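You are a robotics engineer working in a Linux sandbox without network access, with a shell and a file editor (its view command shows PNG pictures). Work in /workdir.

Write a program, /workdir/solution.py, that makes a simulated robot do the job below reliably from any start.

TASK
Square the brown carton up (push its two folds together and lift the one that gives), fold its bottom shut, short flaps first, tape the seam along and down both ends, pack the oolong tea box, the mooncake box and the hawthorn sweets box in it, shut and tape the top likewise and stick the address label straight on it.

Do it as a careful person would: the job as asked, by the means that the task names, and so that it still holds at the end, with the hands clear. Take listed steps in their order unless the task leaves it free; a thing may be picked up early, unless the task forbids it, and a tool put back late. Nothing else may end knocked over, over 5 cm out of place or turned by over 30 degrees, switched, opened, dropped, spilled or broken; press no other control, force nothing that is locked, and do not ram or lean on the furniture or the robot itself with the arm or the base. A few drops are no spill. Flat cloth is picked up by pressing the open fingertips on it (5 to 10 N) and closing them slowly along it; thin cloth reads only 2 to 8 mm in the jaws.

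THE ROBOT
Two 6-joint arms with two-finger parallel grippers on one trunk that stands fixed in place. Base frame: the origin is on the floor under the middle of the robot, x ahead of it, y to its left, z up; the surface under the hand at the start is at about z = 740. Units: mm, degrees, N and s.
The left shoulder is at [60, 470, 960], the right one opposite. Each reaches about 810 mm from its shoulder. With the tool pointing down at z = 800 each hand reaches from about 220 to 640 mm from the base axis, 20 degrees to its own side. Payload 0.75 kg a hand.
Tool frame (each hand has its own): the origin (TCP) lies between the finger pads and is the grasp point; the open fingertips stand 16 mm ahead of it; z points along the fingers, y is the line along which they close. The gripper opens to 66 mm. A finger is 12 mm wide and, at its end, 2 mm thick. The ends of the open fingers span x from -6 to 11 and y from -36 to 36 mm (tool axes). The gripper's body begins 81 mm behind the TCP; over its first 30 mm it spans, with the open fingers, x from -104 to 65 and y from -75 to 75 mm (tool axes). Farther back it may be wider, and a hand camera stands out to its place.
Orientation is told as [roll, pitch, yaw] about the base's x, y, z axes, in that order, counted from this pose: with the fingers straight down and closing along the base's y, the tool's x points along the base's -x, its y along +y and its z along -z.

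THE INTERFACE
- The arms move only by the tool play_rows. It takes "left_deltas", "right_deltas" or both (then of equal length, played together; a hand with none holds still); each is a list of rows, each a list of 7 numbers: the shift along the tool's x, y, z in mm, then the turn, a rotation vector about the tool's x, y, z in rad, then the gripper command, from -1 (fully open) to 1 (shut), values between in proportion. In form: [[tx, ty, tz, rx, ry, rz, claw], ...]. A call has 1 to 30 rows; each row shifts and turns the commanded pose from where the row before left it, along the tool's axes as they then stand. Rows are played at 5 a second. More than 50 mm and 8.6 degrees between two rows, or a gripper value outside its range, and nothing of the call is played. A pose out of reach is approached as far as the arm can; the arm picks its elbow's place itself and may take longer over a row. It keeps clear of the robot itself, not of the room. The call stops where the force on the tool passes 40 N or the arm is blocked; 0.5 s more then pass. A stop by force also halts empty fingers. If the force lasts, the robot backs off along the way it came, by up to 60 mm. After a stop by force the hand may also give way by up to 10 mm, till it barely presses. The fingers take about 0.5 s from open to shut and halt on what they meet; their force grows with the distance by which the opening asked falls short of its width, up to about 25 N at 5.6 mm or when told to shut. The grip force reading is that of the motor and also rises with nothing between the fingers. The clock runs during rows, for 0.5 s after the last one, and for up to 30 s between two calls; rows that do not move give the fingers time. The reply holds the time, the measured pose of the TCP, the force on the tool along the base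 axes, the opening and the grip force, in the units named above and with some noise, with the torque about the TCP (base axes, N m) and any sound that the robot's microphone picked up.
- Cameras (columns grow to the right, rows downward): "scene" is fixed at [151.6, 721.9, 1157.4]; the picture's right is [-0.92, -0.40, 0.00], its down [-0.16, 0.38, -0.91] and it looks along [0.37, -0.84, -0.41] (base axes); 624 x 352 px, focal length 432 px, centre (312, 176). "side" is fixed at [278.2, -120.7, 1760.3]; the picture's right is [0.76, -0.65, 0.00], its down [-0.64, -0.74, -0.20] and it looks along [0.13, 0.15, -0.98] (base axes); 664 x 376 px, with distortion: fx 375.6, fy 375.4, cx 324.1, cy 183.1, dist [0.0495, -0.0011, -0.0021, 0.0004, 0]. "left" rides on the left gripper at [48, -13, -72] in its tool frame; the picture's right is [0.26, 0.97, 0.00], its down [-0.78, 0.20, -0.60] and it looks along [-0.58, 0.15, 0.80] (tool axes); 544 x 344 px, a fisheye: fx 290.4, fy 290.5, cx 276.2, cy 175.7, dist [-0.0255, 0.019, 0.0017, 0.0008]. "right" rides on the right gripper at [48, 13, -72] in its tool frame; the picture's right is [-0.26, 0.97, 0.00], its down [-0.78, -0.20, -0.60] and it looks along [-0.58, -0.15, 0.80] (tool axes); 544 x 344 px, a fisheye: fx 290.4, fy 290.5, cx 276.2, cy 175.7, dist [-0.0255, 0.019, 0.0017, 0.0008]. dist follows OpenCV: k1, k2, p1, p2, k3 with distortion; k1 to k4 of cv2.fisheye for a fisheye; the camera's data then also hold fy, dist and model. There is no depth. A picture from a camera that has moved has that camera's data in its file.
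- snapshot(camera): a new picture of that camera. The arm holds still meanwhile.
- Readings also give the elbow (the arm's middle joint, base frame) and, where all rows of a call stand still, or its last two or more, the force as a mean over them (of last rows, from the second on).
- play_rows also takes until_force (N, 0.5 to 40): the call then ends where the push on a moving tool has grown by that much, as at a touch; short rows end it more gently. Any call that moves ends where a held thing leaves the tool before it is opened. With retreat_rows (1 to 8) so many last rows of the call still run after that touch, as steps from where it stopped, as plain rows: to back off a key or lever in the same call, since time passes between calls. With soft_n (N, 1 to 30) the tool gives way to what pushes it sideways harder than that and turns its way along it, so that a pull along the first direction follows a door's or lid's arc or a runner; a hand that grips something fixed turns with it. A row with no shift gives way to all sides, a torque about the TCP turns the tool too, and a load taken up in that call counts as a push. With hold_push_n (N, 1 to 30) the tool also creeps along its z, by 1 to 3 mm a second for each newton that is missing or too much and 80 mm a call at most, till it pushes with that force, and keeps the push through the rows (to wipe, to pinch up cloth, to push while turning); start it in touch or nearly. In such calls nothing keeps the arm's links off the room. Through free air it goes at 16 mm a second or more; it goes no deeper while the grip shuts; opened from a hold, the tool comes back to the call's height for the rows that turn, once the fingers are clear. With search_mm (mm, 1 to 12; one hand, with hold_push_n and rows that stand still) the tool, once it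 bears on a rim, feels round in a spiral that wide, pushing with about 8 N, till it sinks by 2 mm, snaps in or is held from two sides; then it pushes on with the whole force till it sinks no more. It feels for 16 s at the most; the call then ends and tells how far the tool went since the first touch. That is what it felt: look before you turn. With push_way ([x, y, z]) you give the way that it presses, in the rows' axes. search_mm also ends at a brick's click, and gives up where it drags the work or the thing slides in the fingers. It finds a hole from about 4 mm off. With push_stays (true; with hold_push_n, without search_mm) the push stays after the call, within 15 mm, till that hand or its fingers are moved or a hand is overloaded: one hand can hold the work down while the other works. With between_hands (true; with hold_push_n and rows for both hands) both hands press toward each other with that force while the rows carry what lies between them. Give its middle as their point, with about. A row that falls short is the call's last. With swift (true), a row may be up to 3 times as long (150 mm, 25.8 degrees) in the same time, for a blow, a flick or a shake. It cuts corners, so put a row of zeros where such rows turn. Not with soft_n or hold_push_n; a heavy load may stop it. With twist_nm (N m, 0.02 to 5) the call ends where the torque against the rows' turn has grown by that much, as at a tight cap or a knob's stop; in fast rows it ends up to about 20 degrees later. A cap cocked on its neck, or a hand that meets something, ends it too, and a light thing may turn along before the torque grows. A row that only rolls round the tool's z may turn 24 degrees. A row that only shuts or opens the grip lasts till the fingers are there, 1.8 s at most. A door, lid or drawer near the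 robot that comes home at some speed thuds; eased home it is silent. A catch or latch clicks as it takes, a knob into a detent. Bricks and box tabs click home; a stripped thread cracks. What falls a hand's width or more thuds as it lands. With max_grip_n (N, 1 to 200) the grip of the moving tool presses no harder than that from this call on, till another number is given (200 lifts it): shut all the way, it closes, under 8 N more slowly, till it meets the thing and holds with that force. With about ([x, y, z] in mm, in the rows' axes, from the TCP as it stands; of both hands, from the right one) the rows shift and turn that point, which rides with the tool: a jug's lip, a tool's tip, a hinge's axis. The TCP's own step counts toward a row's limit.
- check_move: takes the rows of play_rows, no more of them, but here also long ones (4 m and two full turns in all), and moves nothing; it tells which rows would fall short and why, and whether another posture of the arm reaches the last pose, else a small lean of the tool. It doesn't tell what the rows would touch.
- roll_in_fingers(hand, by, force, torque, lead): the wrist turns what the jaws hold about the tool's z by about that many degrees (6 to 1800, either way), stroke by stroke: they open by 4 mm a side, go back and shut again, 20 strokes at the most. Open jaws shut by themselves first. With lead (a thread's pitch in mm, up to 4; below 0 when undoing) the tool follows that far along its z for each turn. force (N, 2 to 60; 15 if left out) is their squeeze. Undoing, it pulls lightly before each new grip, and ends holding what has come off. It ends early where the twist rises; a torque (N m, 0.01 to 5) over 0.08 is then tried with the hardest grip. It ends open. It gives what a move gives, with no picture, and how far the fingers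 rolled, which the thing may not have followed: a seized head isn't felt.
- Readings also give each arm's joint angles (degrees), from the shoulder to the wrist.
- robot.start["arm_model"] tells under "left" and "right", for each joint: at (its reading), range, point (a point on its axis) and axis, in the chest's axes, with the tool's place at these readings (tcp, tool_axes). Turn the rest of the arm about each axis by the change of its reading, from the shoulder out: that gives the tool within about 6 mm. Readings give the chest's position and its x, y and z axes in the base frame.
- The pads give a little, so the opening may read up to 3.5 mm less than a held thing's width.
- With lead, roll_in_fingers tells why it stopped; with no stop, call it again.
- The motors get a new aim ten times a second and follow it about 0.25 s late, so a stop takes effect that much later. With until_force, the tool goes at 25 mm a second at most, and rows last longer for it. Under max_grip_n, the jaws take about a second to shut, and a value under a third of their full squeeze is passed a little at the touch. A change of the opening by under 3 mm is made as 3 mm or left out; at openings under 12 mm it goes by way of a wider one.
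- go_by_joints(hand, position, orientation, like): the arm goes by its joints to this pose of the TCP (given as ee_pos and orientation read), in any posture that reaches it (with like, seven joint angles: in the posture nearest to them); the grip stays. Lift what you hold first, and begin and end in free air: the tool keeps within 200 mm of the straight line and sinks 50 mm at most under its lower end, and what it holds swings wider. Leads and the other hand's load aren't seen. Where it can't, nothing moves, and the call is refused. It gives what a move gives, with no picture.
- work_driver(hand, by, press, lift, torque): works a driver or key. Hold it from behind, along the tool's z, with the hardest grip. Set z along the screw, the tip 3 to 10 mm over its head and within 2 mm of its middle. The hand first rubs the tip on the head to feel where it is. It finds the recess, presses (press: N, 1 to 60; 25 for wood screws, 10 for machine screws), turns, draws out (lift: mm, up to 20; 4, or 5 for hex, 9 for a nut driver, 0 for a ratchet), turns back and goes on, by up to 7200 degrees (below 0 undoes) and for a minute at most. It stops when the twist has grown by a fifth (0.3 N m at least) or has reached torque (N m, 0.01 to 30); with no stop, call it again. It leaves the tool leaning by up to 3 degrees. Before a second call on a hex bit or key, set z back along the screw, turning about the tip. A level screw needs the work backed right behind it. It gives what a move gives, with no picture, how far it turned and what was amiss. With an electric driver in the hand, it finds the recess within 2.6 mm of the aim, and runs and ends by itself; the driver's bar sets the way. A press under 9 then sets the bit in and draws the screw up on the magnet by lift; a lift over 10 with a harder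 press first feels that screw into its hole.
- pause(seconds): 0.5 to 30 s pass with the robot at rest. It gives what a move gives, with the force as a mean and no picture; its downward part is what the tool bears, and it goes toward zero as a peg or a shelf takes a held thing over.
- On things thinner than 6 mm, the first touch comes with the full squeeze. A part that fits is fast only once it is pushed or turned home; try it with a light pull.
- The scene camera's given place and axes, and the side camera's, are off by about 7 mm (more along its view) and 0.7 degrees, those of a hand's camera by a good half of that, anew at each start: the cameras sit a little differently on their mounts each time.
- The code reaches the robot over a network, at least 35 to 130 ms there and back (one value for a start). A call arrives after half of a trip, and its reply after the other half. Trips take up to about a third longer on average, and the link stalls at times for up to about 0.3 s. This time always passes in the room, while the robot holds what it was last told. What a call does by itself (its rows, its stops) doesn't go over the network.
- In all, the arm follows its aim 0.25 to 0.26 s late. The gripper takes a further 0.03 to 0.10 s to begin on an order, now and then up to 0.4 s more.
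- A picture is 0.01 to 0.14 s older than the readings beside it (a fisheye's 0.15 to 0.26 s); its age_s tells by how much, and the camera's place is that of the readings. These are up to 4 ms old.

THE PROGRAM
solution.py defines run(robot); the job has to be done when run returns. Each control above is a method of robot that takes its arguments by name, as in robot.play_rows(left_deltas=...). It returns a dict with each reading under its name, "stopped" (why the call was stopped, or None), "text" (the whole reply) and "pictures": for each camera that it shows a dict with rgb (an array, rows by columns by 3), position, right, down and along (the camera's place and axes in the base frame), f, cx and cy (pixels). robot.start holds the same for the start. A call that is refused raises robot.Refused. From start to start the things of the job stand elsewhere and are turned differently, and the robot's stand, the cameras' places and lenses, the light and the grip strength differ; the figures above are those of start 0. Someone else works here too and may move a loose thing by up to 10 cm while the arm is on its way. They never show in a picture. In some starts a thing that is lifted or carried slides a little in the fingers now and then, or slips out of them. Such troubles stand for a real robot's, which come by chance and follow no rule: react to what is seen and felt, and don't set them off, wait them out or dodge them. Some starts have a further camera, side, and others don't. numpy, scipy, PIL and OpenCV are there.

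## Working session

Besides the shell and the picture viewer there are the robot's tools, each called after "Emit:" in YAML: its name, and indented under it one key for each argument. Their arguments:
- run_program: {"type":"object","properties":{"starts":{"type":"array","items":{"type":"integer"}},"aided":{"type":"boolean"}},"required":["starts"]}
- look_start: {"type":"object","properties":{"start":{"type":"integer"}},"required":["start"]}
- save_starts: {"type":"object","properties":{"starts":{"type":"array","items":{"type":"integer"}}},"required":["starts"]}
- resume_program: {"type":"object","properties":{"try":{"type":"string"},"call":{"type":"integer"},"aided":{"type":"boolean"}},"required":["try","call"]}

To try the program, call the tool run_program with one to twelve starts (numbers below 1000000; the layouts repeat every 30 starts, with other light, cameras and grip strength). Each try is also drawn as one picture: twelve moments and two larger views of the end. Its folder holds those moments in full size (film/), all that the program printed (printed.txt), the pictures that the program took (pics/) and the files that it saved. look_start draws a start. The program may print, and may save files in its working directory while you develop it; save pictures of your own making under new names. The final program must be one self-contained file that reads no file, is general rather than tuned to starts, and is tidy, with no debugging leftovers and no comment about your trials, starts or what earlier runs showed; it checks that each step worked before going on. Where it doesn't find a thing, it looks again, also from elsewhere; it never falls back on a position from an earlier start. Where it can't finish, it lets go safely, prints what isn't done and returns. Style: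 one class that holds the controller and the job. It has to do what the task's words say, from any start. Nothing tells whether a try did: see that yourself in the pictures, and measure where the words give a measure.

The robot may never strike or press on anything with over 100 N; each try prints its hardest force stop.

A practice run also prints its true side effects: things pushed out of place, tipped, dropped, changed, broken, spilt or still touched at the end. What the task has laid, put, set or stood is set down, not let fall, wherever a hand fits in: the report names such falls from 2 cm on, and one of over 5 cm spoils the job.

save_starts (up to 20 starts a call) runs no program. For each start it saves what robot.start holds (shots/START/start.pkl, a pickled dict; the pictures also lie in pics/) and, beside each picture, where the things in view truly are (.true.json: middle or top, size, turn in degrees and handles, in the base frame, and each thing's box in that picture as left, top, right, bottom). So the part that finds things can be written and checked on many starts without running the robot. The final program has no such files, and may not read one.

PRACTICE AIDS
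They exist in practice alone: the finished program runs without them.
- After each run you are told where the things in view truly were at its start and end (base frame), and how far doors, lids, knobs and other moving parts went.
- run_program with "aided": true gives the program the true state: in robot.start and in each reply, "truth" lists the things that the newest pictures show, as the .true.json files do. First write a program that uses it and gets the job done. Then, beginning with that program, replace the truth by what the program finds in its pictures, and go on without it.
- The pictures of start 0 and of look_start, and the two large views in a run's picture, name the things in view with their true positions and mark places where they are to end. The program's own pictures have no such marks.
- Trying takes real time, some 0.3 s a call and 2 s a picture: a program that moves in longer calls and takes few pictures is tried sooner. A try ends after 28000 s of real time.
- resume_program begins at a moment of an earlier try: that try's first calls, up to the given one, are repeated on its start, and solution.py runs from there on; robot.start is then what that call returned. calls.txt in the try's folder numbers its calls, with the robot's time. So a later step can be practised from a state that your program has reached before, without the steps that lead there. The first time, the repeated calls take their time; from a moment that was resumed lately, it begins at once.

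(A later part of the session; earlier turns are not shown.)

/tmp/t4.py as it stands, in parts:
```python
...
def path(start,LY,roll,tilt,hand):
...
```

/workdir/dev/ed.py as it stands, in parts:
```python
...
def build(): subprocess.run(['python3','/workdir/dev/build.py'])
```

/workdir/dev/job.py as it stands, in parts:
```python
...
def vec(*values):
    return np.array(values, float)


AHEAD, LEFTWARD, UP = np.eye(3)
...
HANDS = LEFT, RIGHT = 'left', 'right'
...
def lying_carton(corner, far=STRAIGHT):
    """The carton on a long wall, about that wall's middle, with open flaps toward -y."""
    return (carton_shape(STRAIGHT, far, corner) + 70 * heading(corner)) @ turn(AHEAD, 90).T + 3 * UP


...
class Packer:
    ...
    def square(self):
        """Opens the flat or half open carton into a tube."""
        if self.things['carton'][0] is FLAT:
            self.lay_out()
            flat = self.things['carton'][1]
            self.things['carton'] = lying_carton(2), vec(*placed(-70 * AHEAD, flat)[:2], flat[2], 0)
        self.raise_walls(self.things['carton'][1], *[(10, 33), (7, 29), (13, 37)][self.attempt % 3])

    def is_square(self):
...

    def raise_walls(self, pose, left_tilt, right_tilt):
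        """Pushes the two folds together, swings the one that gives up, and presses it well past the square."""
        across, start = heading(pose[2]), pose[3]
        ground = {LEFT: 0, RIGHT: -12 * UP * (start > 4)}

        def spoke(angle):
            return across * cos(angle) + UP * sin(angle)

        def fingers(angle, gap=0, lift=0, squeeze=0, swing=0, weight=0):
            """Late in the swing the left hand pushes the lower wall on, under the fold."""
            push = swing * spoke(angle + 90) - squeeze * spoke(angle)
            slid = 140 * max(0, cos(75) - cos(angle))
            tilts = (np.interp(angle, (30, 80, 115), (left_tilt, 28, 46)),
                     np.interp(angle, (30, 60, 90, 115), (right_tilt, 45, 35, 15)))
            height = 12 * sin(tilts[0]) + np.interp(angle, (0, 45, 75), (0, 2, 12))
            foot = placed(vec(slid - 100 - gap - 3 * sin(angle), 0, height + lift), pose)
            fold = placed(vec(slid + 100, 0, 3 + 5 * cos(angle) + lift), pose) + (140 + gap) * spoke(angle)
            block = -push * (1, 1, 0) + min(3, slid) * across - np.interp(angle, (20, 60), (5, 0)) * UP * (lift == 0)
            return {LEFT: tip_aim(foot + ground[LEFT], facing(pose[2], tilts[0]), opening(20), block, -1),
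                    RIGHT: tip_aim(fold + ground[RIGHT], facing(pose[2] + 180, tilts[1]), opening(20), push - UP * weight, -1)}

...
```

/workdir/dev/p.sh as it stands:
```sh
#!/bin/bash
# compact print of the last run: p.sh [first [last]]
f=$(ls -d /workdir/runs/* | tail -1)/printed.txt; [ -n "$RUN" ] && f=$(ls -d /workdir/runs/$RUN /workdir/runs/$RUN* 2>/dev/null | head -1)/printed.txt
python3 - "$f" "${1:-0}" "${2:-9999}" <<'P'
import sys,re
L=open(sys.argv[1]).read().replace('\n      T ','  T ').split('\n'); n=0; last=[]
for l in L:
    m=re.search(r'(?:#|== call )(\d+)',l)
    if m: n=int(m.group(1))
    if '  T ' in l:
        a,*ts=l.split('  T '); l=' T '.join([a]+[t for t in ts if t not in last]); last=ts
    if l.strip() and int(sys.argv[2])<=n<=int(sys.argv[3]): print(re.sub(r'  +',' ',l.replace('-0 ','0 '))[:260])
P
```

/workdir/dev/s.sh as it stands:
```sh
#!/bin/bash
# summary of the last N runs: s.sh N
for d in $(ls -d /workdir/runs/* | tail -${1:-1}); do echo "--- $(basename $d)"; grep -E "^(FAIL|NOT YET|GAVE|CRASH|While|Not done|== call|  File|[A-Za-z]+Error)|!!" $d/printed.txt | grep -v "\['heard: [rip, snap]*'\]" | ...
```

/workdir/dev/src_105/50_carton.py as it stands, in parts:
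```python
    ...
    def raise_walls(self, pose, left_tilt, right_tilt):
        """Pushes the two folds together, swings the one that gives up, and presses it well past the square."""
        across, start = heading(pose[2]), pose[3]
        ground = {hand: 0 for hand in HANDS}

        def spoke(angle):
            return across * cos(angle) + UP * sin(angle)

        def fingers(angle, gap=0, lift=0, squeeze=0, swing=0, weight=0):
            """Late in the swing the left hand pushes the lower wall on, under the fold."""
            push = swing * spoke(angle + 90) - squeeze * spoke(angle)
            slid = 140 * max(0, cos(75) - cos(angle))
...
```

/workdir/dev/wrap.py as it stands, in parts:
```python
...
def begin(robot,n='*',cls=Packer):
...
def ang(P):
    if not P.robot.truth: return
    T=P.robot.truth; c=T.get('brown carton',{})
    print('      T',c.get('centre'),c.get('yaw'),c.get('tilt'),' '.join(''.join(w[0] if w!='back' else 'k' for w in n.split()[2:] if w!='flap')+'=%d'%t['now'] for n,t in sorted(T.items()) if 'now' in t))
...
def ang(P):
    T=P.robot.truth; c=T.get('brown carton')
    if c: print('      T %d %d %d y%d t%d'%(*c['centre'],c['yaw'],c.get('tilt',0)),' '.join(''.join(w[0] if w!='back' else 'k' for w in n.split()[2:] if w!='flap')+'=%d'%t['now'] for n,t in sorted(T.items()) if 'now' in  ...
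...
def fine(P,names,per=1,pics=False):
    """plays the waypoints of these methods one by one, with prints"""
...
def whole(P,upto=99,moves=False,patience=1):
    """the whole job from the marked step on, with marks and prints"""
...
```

Emit:
resume_program:
  try: "108_start25"
  call: 108
  aided: true

```text
start 25: the program ran to its end; ended at 205 s after 35 calls; force stops 0; side effects: none; picture: runs/111_start25/film.png
truly, at the start (base frame, mm): brown carton middle [411.0, 148.0, 742.0], turned -80.0 degrees; oolong tea box middle [296.0, -173.0, 760.0], turned -18.0 degrees; brown carton inside top [367.0, 140.0, 813.0], turned -80.0 degrees; mooncake box middle [519.0, -315.0, 758.0], turned 9.0 degrees; hawthorn sweets box middle [381.0, -387.0, 756.0], turned 14.0 degrees; address label middle [466.0, -172.0, 815.0], turned -61.0 degrees; label feeder middle [488.0, -159.0, 777.0], turned -61.0 degrees; brown carton right bottom flap middle [360.0, -34.0, 744.0], turned to -0.0 degrees (shut 90.0, open 0.0); brown carton back bottom flap middle [351.0, -5.0, 751.0], turned to 0.0 degrees (shut 90.0, open 0.0); brown carton right wall middle [441.0, -20.0, 744.0], turned to 2.0 degrees (shut 90.0, open 0.0); brown carton back wall middle [436.0, 10.0, 751.0], turned to 178.0 degrees (shut 90.0, open 0.0); brown carton front bottom flap middle [326.0, 132.0, 742.0], turned to 0.0 degrees (shut 90.0, open 0.0); brown carton left bottom flap middle [325.0, 163.0, 748.0], turned to 0.0 degrees (shut 90.0, open 0.0); brown carton left wall middle [406.0, 177.0, 748.0], turned to 2.0 degrees (shut 90.0, open 0.0); brown carton back top flap middle [521.0, 25.0, 751.0], turned to 0.0 degrees (shut 90.0, open 0.0); brown carton left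 top flap middle [487.0, 192.0, 748.0], turned to 0.0 degrees (shut 90.0, open 0.0)
truly, at the end (base frame, mm): brown carton middle [373.0, 89.0, 742.0], turned -99.0 degrees; oolong tea box middle [337.0, -281.0, 760.0], turned 30.0 degrees; brown carton inside top [329.0, 96.0, 813.0], turned -99.0 degrees; mooncake box middle [519.0, -315.0, 758.0], turned 9.0 degrees; hawthorn sweets box middle [381.0, -387.0, 756.0], turned 14.0 degrees; address label middle [466.0, -172.0, 815.0], turned -61.0 degrees; brown carton left bottom flap middle [301.0, 164.0, 803.0], turned to -0.0 degrees (shut 90.0, open 0.0); brown carton left wall middle [382.0, 151.0, 803.0], turned to 56.2 degrees (shut 90.0, open 0.0); brown carton back bottom flap middle [275.0, 26.0, 862.0], turned to 0.1 degrees (shut 90.0, open 0.0); brown carton back wall middle [361.0, 12.0, 862.0], turned to 123.8 degrees (shut 90.0, open 0.0); brown carton left top flap middle [464.0, 139.0, 803.0], turned to -0.0 degrees (shut 90.0, open 0.0); brown carton right wall middle [351.0, -50.0, 801.0], turned to 56.2 degrees (shut 90.0, open 0.0); brown carton right bottom flap middle [270.0, -37.0, 801.0], turned to 0.0 degrees (shut 90.0, open 0.0); brown carton right top flap middle [433.0, -62.0, 801.0], turned to 0.0 degrees (shut 90.0, open 0.0); brown carton back top flap middle [446.0, -1.0, 862.0], turned to 0.5 degrees (shut 90.0, open 0.0); label feeder middle [488.0, -159.0, 777.0], turned -61.0 degrees
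truly, parts that move: brown carton right bottom flap turns from 90 (shut) to 0 (open) degrees: -0 at the start, -0 to -0 on the way, 0 at the end; brown carton back bottom flap turns from 90 (shut) to 0 (open) degrees: 0 at the start, 0 to 0.1 on the way, 0.1 at the end; brown carton right wall turns from 90 (shut) to 0 (open) degrees: 2 at the start, 2 to 89 on the way, 56.2 at the end; brown carton back wall turns from 90 (shut) to 0 (open) degrees: 178 at the start, 91 to 178 on the way, 123.8 at the end; brown carton front bottom flap turns from 90 (shut) to 0 (open) degrees: 0 at the start, 0 to 0.3 on the way, 0.3 at the end; brown carton left bottom flap turns from 90 (shut) to 0 (open) degrees: 0 at the start, 0 to 0 on the way, -0 at the end; brown carton left wall turns from 90 (shut) to 0 (open) degrees: 2 at the start, 2 to 89 on the way, 56.2 at the end; brown carton back top flap turns from 90 (shut) to 0 (open) degrees: 0 at the start, 0 to 0.5 on the way, 0.5 at the end
False
  #103  l 394 230 779 lag 2 2 1 F 1 0 2 w 20.7 || r 340 -95 884 lag -1 0 -0 F 0 1 1 w 19.5
      T 368 103 742 y-99 t0 lw=56
  #104  l 391 228 777 lag -1 -1 -0 F 1 0 2 w 20.7
      T 368 103 742 y-99 t0 lw=56
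  #105  l 389 228 757 lag -3 -0 -1 F -2 2 4 w 20.2 || r 340 -96 863 lag -1 -0 -1 F 1 -0 2 w 19.5
      T 368 103 742 y-99 t0 lw=56
  #106  l 392 217 757 lag 3 2 1 F -2 9 7 w 21.1 || r 337 -90 848 lag -5 -2 -10 F -2 -3 1 w 19.5
      T 368 103 742 y-99 t0 lw=56
  #107  l 390 210 757 lag 1 -4 1 F -1 9 8 w 20.7 || r 336 -89 843 lag -6 -1 -14 F -2 -2 2 w 19.5
      T 368 103 742 y-99 t0 lw=56
  #108  l 383 206 759 lag -7 -10 -1 F 2 -1 -2 w 20.7 || r 340 -56 862 lag -7 2 -10 F -4 -4 1 w 19.5
      T 363 97 746 y-99 t2 lw=66
  #109  l 383 198 764 lag -6 -11 2 F 0 -0 1 w 20.7 || r 341 -46 867 lag -8 1 -11 F -2 -5 1 w 19.5
      T 360 91 755 y-100 t8 lw=67
  #110  l 377 173 763 lag -8 -10 2 F -3 3 2 w 20.7 || r 343 -46 870 lag -6 -1 -11 F -3 -4 0 w 19.5
      T 357 67 772 y-99 t18 lw=67
  #111  l 375 158 764 lag -7 -9 3 F -2 4 1 w 20.7 || r 342 -46 868 lag -7 -1 -13 F -3 -4 -0 w 19.5
      T 355 54 786 y-100 t26 lw=67
  #112  l 374 145 762 lag -6 -6 1 F -4 5 1 w 20.7 || r 343 -47 865 lag -6 -4 -13 F -3 -6 2 w 19.4
      T 354 46 796 y-100 t33 lw=68
  #113  l 379 140 759 lag 2 4 -2 F -3 21 4 w 20.5 || r 351 -55 862 lag 2 -12 -11 F -6 -19 8 w 19.8
      T 358 38 794 y-98 t32 lw=75
  #114  l 384 137 756 lag 9 16 -4 F -2 32 5 w 20.5 || r 356 -62 855 lag 6 -21 -13 F -7 -30 11 w 19.8
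      T 362 32 790 y-97 t29 lw=83
  #115  r 357 -79 839 lag 1 -16 -16 F 1 -10 6 w 19.9
      T 364 20 782 y-98 t24 lw=89
  #116  l 378 150 763 lag -2 -0 -3 F 3 -2 -4 w 20.7
      T 365 38 769 y-99 t16 lw=77
  #117  l 393 243 866 lag -1 -2 -4 F 2 -1 -2 w 20.7
      T 365 38 769 y-99 t16 lw=77
  #118  r 347 -82 825 lag -5 -8 -17 F 3 4 -1 w 19.5
      T 373 87 742 y-99 t0 lw=67
  #119  r 347 -83 807 lag -5 -9 -18 F 1 0 2 w 19.5
      T 373 89 742 y-99 t0 lw=65
  #120  r 346 -83 790 lag -6 -9 -17 F 1 0 2 w 19.5
      T 373 89 742 y-99 t0 lw=62
  #122  r 333 -135 812 lag -4 -3 -7 F 2 4 -2 w 19.5
      T 373 89 742 y-99 t0 lw=56
  #123  r 332 -161 823 lag -1 -1 -3 F 2 3 -3 w 19.5
      T 373 89 742 y-99 t0 lw=56
  #124  r 316 -276 896 lag 1 2 -0 F 3 2 -1 w 19.5
      T 373 89 742 y-99 t0 lw=56
False
      T 373 89 742 y-99 t0 lw=56
```

```bash
cd /workdir; dev/p.sh
```

```text
False
 #103 l 394 230 779 lag 2 2 1 F 1 0 2 w 20.7 || r 340 -95 884 lag -1 0 0 F 0 1 1 w 19.5 T 368 103 742 y-99 t0 lw=56
 #104 l 391 228 777 lag -1 -1 0 F 1 0 2 w 20.7
 #105 l 389 228 757 lag -3 0 -1 F -2 2 4 w 20.2 || r 340 -96 863 lag -1 0 -1 F 1 0 2 w 19.5
 #106 l 392 217 757 lag 3 2 1 F -2 9 7 w 21.1 || r 337 -90 848 lag -5 -2 -10 F -2 -3 1 w 19.5
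 #107 l 390 210 757 lag 1 -4 1 F -1 9 8 w 20.7 || r 336 -89 843 lag -6 -1 -14 F -2 -2 2 w 19.5
 #108 l 383 206 759 lag -7 -10 -1 F 2 -1 -2 w 20.7 || r 340 -56 862 lag -7 2 -10 F -4 -4 1 w 19.5 T 363 97 746 y-99 t2 lw=66
 #109 l 383 198 764 lag -6 -11 2 F 0 0 1 w 20.7 || r 341 -46 867 lag -8 1 -11 F -2 -5 1 w 19.5 T 360 91 755 y-100 t8 lw=67
 #110 l 377 173 763 lag -8 -10 2 F -3 3 2 w 20.7 || r 343 -46 870 lag -6 -1 -11 F -3 -4 0 w 19.5 T 357 67 772 y-99 t18 lw=67
 #111 l 375 158 764 lag -7 -9 3 F -2 4 1 w 20.7 || r 342 -46 868 lag -7 -1 -13 F -3 -4 0 w 19.5 T 355 54 786 y-100 t26 lw=67
 #112 l 374 145 762 lag -6 -6 1 F -4 5 1 w 20.7 || r 343 -47 865 lag -6 -4 -13 F -3 -6 2 w 19.4 T 354 46 796 y-100 t33 lw=68
 #113 l 379 140 759 lag 2 4 -2 F -3 21 4 w 20.5 || r 351 -55 862 lag 2 -12 -11 F -6 -19 8 w 19.8 T 358 38 794 y-98 t32 lw=75
 #114 l 384 137 756 lag 9 16 -4 F -2 32 5 w 20.5 || r 356 -62 855 lag 6 -21 -13 F -7 -30 11 w 19.8 T 362 32 790 y-97 t29 lw=83
 #115 r 357 -79 839 lag 1 -16 -16 F 1 -10 6 w 19.9 T 364 20 782 y-98 t24 lw=89
 #116 l 378 150 763 lag -2 0 -3 F 3 -2 -4 w 20.7 T 365 38 769 y-99 t16 lw=77
 #117 l 393 243 866 lag -1 -2 -4 F 2 -1 -2 w 20.7
 #118 r 347 -82 825 lag -5 -8 -17 F 3 4 -1 w 19.5 T 373 87 742 y-99 t0 lw=67
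 #119 r 347 -83 807 lag -5 -9 -18 F 1 0 2 w 19.5 T 373 89 742 y-99 t0 lw=65
 #120 r 346 -83 790 lag -6 -9 -17 F 1 0 2 w 19.5 T 373 89 742 y-99 t0 lw=62
 #122 r 333 -135 812 lag -4 -3 -7 F 2 4 -2 w 19.5 T 373 89 742 y-99 t0 lw=56
 #123 r 332 -161 823 lag -1 -1 -3 F 2 3 -3 w 19.5
 #124 r 316 -276 896 lag 1 2 0 F 3 2 -1 w 19.5
False
```

```bash
cd /workdir; cat > /tmp/e.py <<'E'
import sys; sys.path.insert(0,'dev'); from ed import *
rep('50_carton',"ground = {LEFT: 0, RIGHT: -12 * UP * (start > 4)}","ground = {hand: 0 for hand in HANDS}")
rep('50_carton',"*[(10, 33), (7, 29), (13, 37)][self.attempt % 3])","*[(10, 33, 4), (7, 29, 8), (13, 37, 12)][self.attempt % 3])")
rep('50_carton','''    def raise_walls(self, pose, left_tilt, right_tilt):
        """Pushes the two folds together, swings the one that gives up, and presses it well past the square."""
''','''    def raise_walls(self, pose, left_tilt, right_tilt, overlap):
        """Pushes the two folds together, swings the one that gives up, and presses it well past the square.

        A fold that is already off the table is met by the fingertips' ends, which overlap it by so much.
        """
''')
rep('50_carton',"""+ (140 + gap) * spoke(angle)
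""","""+ (140 + gap) * spoke(angle)
            fold += (start > 4) * overlap * spoke(angle + 90)
""")
build()
E
python3 /tmp/e.py; cat > solution.py <<'E'
import sys; sys.path.insert(0,'/workdir/dev')
from wrap import *
def run(robot):
    P=begin(robot,94); P.things['carton']=lying_carton(56),vec(372,102,-99,56); print(P.is_square(),P.things['carton'][1]); P.attempt=1
    fine(P,['raise_walls'],2); P.square(); print(P.is_square()); ang(P)
E
```

```text
(no output)
```

Emit:
resume_program:
  try: "108_start25"
  call: 108
  aided: true

```text
start 25: the program ran to its end; ended at 203 s after 35 calls; force stops 0; side effects: none; picture: runs/112_start25/film.png
truly, at the start (base frame, mm): brown carton middle [411.0, 148.0, 742.0], turned -80.0 degrees; oolong tea box middle [296.0, -173.0, 760.0], turned -18.0 degrees; brown carton inside top [367.0, 140.0, 813.0], turned -80.0 degrees; mooncake box middle [519.0, -315.0, 758.0], turned 9.0 degrees; hawthorn sweets box middle [381.0, -387.0, 756.0], turned 14.0 degrees; address label middle [466.0, -172.0, 815.0], turned -61.0 degrees; label feeder middle [488.0, -159.0, 777.0], turned -61.0 degrees; brown carton right bottom flap middle [360.0, -34.0, 744.0], turned to -0.0 degrees (shut 90.0, open 0.0); brown carton back bottom flap middle [351.0, -5.0, 751.0], turned to 0.0 degrees (shut 90.0, open 0.0); brown carton right wall middle [441.0, -20.0, 744.0], turned to 2.0 degrees (shut 90.0, open 0.0); brown carton back wall middle [436.0, 10.0, 751.0], turned to 178.0 degrees (shut 90.0, open 0.0); brown carton front bottom flap middle [326.0, 132.0, 742.0], turned to 0.0 degrees (shut 90.0, open 0.0); brown carton left bottom flap middle [325.0, 163.0, 748.0], turned to 0.0 degrees (shut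 90.0, open 0.0); brown carton left wall middle [406.0, 177.0, 748.0], turned to 2.0 degrees (shut 90.0, open 0.0); brown carton back top flap middle [521.0, 25.0, 751.0], turned to 0.0 degrees (shut 90.0, open 0.0); brown carton left top flap middle [487.0, 192.0, 748.0], turned to 0.0 degrees (shut 90.0, open 0.0)
truly, at the end (base frame, mm): brown carton middle [356.0, 27.0, 742.0], turned -98.0 degrees; oolong tea box middle [337.0, -281.0, 760.0], turned 30.0 degrees; brown carton inside top [312.0, 33.0, 813.0], turned -98.0 degrees; mooncake box middle [519.0, -315.0, 758.0], turned 9.0 degrees; hawthorn sweets box middle [381.0, -387.0, 756.0], turned 14.0 degrees; address label middle [466.0, -172.0, 815.0], turned -61.0 degrees; brown carton left bottom flap middle [290.0, 142.0, 814.0], turned to -0.0 degrees (shut 90.0, open 0.0); brown carton back bottom flap middle [271.0, 45.0, 885.0], turned to 0.1 degrees (shut 90.0, open 0.0); brown carton left wall middle [371.0, 130.0, 814.0], turned to 92.3 degrees (shut 90.0, open 0.0); brown carton back wall middle [357.0, 32.0, 885.0], turned to 87.7 degrees (shut 90.0, open 0.0); brown carton right wall middle [341.0, -71.0, 814.0], turned to 92.3 degrees (shut 90.0, open 0.0); brown carton left top flap middle [453.0, 118.0, 814.0], turned to -0.0 degrees (shut 90.0, open 0.0); brown carton right top flap middle [423.0, -83.0, 813.0], turned to 1.4 degrees (shut 90.0, open 0.0); brown carton right bottom flap middle [260.0, -59.0, 814.0], turned to 0.0 degrees (shut 90.0, open 0.0); brown carton back top flap middle [442.0, 20.0, 885.0], turned to 0.5 degrees (shut 90.0, open 0.0); label feeder middle [488.0, -159.0, 777.0], turned -61.0 degrees
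truly, parts that move: brown carton right bottom flap turns from 90 (shut) to 0 (open) degrees: -0 at the start, -0 to -0 on the way, 0 at the end; brown carton back bottom flap turns from 90 (shut) to 0 (open) degrees: 0 at the start, 0 to 0.1 on the way, 0.1 at the end; brown carton right wall turns from 90 (shut) to 0 (open) degrees: 2 at the start, 2 to 135 on the way, 92.3 at the end; brown carton back wall turns from 90 (shut) to 0 (open) degrees: 178 at the start, 45 to 178 on the way, 87.7 at the end; brown carton front bottom flap turns from 90 (shut) to 0 (open) degrees: 0 at the start, 0 to 0.3 on the way, 0.3 at the end; brown carton left bottom flap turns from 90 (shut) to 0 (open) degrees: 0 at the start, 0 to 0 on the way, -0 at the end; brown carton left wall turns from 90 (shut) to 0 (open) degrees: 2 at the start, 2 to 135 on the way, 92.3 at the end; brown carton back top flap turns from 90 (shut) to 0 (open) degrees: 0 at the start, 0 to 0.5 on the way, 0.5 at the end
False [372.2 102.6 -99.   56.4]
  #103  l 394 230 779 lag 2 2 1 F 0 0 2 w 20.7 || r 341 -89 901 lag -1 -0 -0 F 0 1 1 w 19.5
      T 368 103 742 y-99 t0 lw=56
  #104  l 391 227 778 lag -1 -1 -0 F 0 0 2 w 20.7
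      T 368 103 742 y-99 t0 lw=56
  #105  l 390 227 757 lag -2 -1 -1 F -0 0 2 w 20.7 || r 341 -90 880 lag -1 -1 -1 F 1 0 2 w 19.5
      T 368 103 742 y-99 t0 lw=56
  #106  l 393 216 757 lag 3 2 1 F -3 10 8 w 20.7 || r 338 -83 865 lag -5 -2 -9 F -4 -6 5 w 19.2
      T 369 111 742 y-99 t0 lw=53
  #107  l 393 216 757 lag 3 1 1 F -5 17 10 w 20.8 || r 339 -83 865 lag -4 -1 -9 F -5 -10 9 w 19.2
      T 369 111 742 y-99 t0 lw=53
  #108  l 388 211 759 lag -2 -5 -1 F 4 3 -2 w 20.8 || r 345 -47 888 lag -4 3 1 F -2 -5 11 w 19.5
      T 366 103 744 y-98 t1 lw=75
  #109  l 387 205 762 lag -2 -4 0 F 2 8 1 w 20.9 || r 346 -36 893 lag -4 3 1 F -4 -8 12 w 19.8
      T 365 96 745 y-98 t2 lw=84
  #110  l 382 179 761 lag -3 -4 -0 F -3 6 1 w 20.5 || r 348 -36 895 lag -2 2 3 F -2 -4 10 w 19.6
      T 366 67 745 y-99 t2 lw=95
  #111  l 376 159 763 lag -7 -8 1 F -3 5 2 w 20.5 || r 346 -33 893 lag -4 4 1 F -2 -2 10 w 19.5
      T 359 43 742 y-99 t0 lw=104
  #112  l 374 143 762 lag -6 -8 1 F -4 4 2 w 20.7 || r 346 -32 888 lag -5 4 -1 F -1 -2 10 w 19.5
      T 355 24 742 y-100 t0 lw=112
  #113  l 373 133 759 lag -5 -2 -2 F -4 10 1 w 20.7 || r 346 -33 882 lag -4 2 -1 F -3 -4 13 w 19.2
      T 353 7 743 y-99 t1 lw=119
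  #114  l 375 128 756 lag -0 7 -4 F -7 24 3 w 20.5 || r 347 -33 883 lag -4 1 7 F -6 -8 19 w 18.9
      T 353 7 742 y-100 t0 lw=118
  #115  r 346 -35 884 lag -1 -2 1 F -3 -4 11 w 19.0
      T 353 7 742 y-100 t0 lw=117
  #116  l 379 151 763 lag -1 0 -3 F 3 -2 -3 w 20.7
      T 353 7 742 y-100 t0 lw=117
  #117  l 396 243 868 lag 1 -2 -3 F 4 -1 -3 w 20.7
      T 353 7 742 y-100 t0 lw=117
  #118  r 347 -14 847 lag -3 -7 -16 F -3 -6 2 w 19.6
      T 352 9 742 y-99 t0 lw=134
  #119  r 348 -10 845 lag -1 -3 -2 F -2 -6 22 w 19.2
      T 353 13 742 y-99 t0 lw=135
  #120  r 349 -10 845 lag -1 -3 -0 F -1 -6 24 w 19.2
      T 353 13 742 y-99 t0 lw=135
  #122  r 339 -59 866 lag -2 -2 -10 F 3 4 -1 w 19.5
      T 356 27 742 y-98 t0 lw=102
  #123  r 337 -86 879 lag -0 -2 -4 F 3 3 -0 w 19.5
      T 356 27 742 y-98 t0 lw=92
  #124  r 320 -201 953 lag 2 2 -1 F 4 3 0 w 19.5
      T 356 27 742 y-98 t0 lw=92
True
      T 356 27 742 y-98 t0 lw=92
```

```bash
cd /workdir; cat > solution.py <<'E'
import sys; sys.path.insert(0,'/workdir/dev')
from wrap import *
def run(robot):
    P=begin(robot); whole(P,patience=2,moves=('drag','turn_gun_over'))
E
```

```text
(no output)
```

Emit:
resume_program:
  try: "108_start7"
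  call: 192
  aided: true

```text
start 7: the program ran to its end; ended at 961 s after 413 calls; force stops 0; side effects: none; picture: runs/113_start7/film.png
truly, at the start (base frame, mm): brown carton middle [420.0, 109.0, 742.0], turned -88.0 degrees; oolong tea box middle [336.0, -268.0, 760.0], turned 60.0 degrees; brown carton inside top [375.0, 107.0, 813.0], turned -88.0 degrees; mooncake box middle [459.0, -354.0, 758.0], turned 76.0 degrees; hawthorn sweets box middle [320.0, -436.0, 756.0], turned -87.0 degrees; address label middle [651.0, -282.0, 815.0], turned -79.0 degrees; brown carton left bottom flap middle [336.0, 135.0, 748.0], turned to 0.0 degrees (shut 90.0, open 0.0); brown carton front bottom flap middle [334.0, 105.0, 742.0], turned to 0.0 degrees (shut 90.0, open 0.0); brown carton left wall middle [419.0, 139.0, 748.0], turned to 2.0 degrees (shut 90.0, open 0.0); brown carton back bottom flap middle [339.0, -35.0, 751.0], turned to 0.0 degrees (shut 90.0, open 0.0); brown carton back wall middle [426.0, -31.0, 751.0], turned to 178.0 degrees (shut 90.0, open 0.0); brown carton right bottom flap middle [345.0, -65.0, 744.0], turned to -0.0 degrees (shut 90.0, open 0.0); brown carton left top flap middle [501.0, 142.0, 748.0], turned to 0.0 degrees (shut 90.0, open 0.0); brown carton front top flap middle [506.0, 112.0, 742.0], turned to 0.0 degrees (shut 90.0, open 0.0); brown carton right wall middle [427.0, -62.0, 744.0], turned to 2.0 degrees (shut 90.0, open 0.0); brown carton back top flap middle [512.0, -28.0, 751.0], turned to 0.0 degrees (shut 90.0, open 0.0)
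truly, at the end (base frame, mm): brown carton middle [286.0, 97.0, 792.0], turned 48.0 degrees; address label middle [347.0, 43.0, 845.0], turned -42.0 degrees; brown carton right top flap middle [385.0, 98.0, 839.0], turned to 90.0 degrees (shut 90.0, open 0.0); red tape gun middle [447.0, 358.0, 769.0], turned 12.0 degrees; brown carton front top flap middle [312.0, 73.0, 843.0], turned to 90.3 degrees (shut 90.0, open 0.0); brown carton right wall middle [408.0, 125.0, 792.0], turned to 88.8 degrees (shut 90.0, open 0.0); brown carton back top flap middle [367.0, 26.0, 843.0], turned to 90.3 degrees (shut 90.0, open 0.0); brown carton left top flap middle [295.0, 1.0, 839.0], turned to 90.0 degrees (shut 90.0, open 0.0); brown carton left wall middle [271.0, -26.0, 792.0], turned to 88.8 degrees (shut 90.0, open 0.0); brown carton back wall middle [394.0, 2.0, 792.0], turned to 91.2 degrees (shut 90.0, open 0.0)
truly, parts that move: brown carton left bottom flap turns from 90 (shut) to 0 (open) degrees: 0 at the start, 0 to 143.1 on the way, 89.7 at the end; brown carton front bottom flap turns from 90 (shut) to 0 (open) degrees: 0 at the start, -0.1 to 90.5 on the way, 90 at the end; brown carton left wall turns from 90 (shut) to 0 (open) degrees: 2 at the start, 2 to 135 on the way, 88.8 at the end; brown carton back bottom flap turns from 90 (shut) to 0 (open) degrees: 0 at the start, -8.2 to 90.4 on the way, 90 at the end; brown carton back wall turns from 90 (shut) to 0 (open) degrees: 178 at the start, 45 to 178 on the way, 91.2 at the end; brown carton right bottom flap turns from 90 (shut) to 0 (open) degrees: -0 at the start, -0 to 142.6 on the way, 89.7 at the end; brown carton left top flap turns from 90 (shut) to 0 (open) degrees: 0 at the start, -4.5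 to 141.4 on the way, 90 at the end; brown carton front top flap turns from 90 (shut) to 0 (open) degrees: 0 at the start, -109.3 to 90.4 on the way, 90.3 at the end
```

```bash
cd /workdir; dev/s.sh 1; dev/p.sh 192 240
```

```text
--- 113_start7
[270 put tape gun back] [294 turn carton over] [317 spread top flaps] [368 pack oolong tea box] [402 pack mooncake box] [439 pack hawthorn sweets box] [549 shut and tape top] [594 stick label on] [605 put tape gun back] 
 #202 drag:1068 l 603 132 895 lag 0 -2 4 F -7 5 0 w 0.0 T 293 89 861 y-139 t90 kb=90 fb=90 lb=90 lw=88 rb=90
 #203 drag:1069 l 603 132 835 lag 1 -2 4 F 2 0 2 w 0.0
 #204 drag:1070 l 603 133 819 lag 0 -1 5 F 2 -1 2 w 0.0
 #205 drag:1071 l 600 135 814 lag -3 1 -5 F -2 0 0 w 0.0
 #206 drag:1071 l 600 134 814 lag -3 0 0 F -6 4 10 w 0.0
 #207 drag:1072 l 555 202 812 lag -1 -2 -1 F 6 -4 4 w 0.0
 #208 drag:1074 l 555 207 886 lag -1 2 -7 F -1 0 -2 w 0.0
 fit find_gun [551.3 173.6 77.9] 0.80
 #213 drag:1068 l 559 203 893 lag 1 0 3 F -7 4 -1 w 0.0
 #214 drag:1069 l 560 202 834 lag 3 -1 4 F 0 -1 2 w 0.0
 #215 drag:1070 l 558 203 815 lag 0 0 2 F -1 1 2 w 0.0
 #216 drag:1071 l 556 204 813 lag -1 2 -2 F -1 1 6 w 0.0
 #217 drag:1071 l 556 204 812 lag -1 2 0 F 2 2 16 w 0.0
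 #218 drag:1072 l 489 259 813 lag 1 -1 0 F 7 -4 5 w 0.0
 #219 drag:1074 l 490 262 888 lag 2 2 -4 F -1 0 -2 w 0.0
 fit find_gun [483.3 228.9 78. ] 0.70
 #224 drag:1068 l 485 259 894 lag -5 1 4 F -5 2 0 w 0.0
 #225 drag:1069 l 490 258 832 lag 1 -1 2 F 1 -2 2 w 0.0
 #226 drag:1070 l 491 259 815 lag 2 0 2 F 2 0 2 w 0.0
 #227 drag:1071 l 488 260 813 lag -1 2 -2 F -1 0 5 w 0.0
 #228 drag:1071 l 489 260 813 lag -1 2 0 F -3 0 19 w 0.0
 #229 drag:1072 l 430 323 813 lag 1 -1 0 F 6 -5 6 w 0.0
 #230 drag:1074 l 430 326 890 lag 1 2 -3 F 0 0 -4 w 0.0
 fit find_gun [424.1 292.2 77.8] 0.77
 #235 drag:1068 l 432 325 891 lag 1 4 1 F 1 -1 2 w 0.0
 #236 drag:1069 l 433 324 831 lag 2 3 1 F 2 -1 2 w 0.0
 #237 drag:1070 l 433 324 814 lag 2 3 1 F 0 -1 2 w 0.0
 #238 drag:1071 l 433 324 813 lag 2 3 -1 F 6 -2 14 w 0.0
 #239 drag:1072 l 409 408 813 lag -1 -1 0 F 5 -3 4 w 0.0
 #240 drag:1074 l 411 411 893 lag 1 1 -1 F -1 0 -2 w 0.0
 fit find_gun [400.1 374.9 76.8] 0.87
 fit grip_handle [400.4 376.7 76.7] 0.84
 fit find_gun [439.9 356.8 12.3] 0.70
```

```bash
cd /workdir; cat > solution.py <<'E'
import sys; sys.path.insert(0,'/workdir/dev')
from wrap import *
def run(robot):
    P=begin(robot); whole(P,patience=2)
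E
```

```text
(no output)
```

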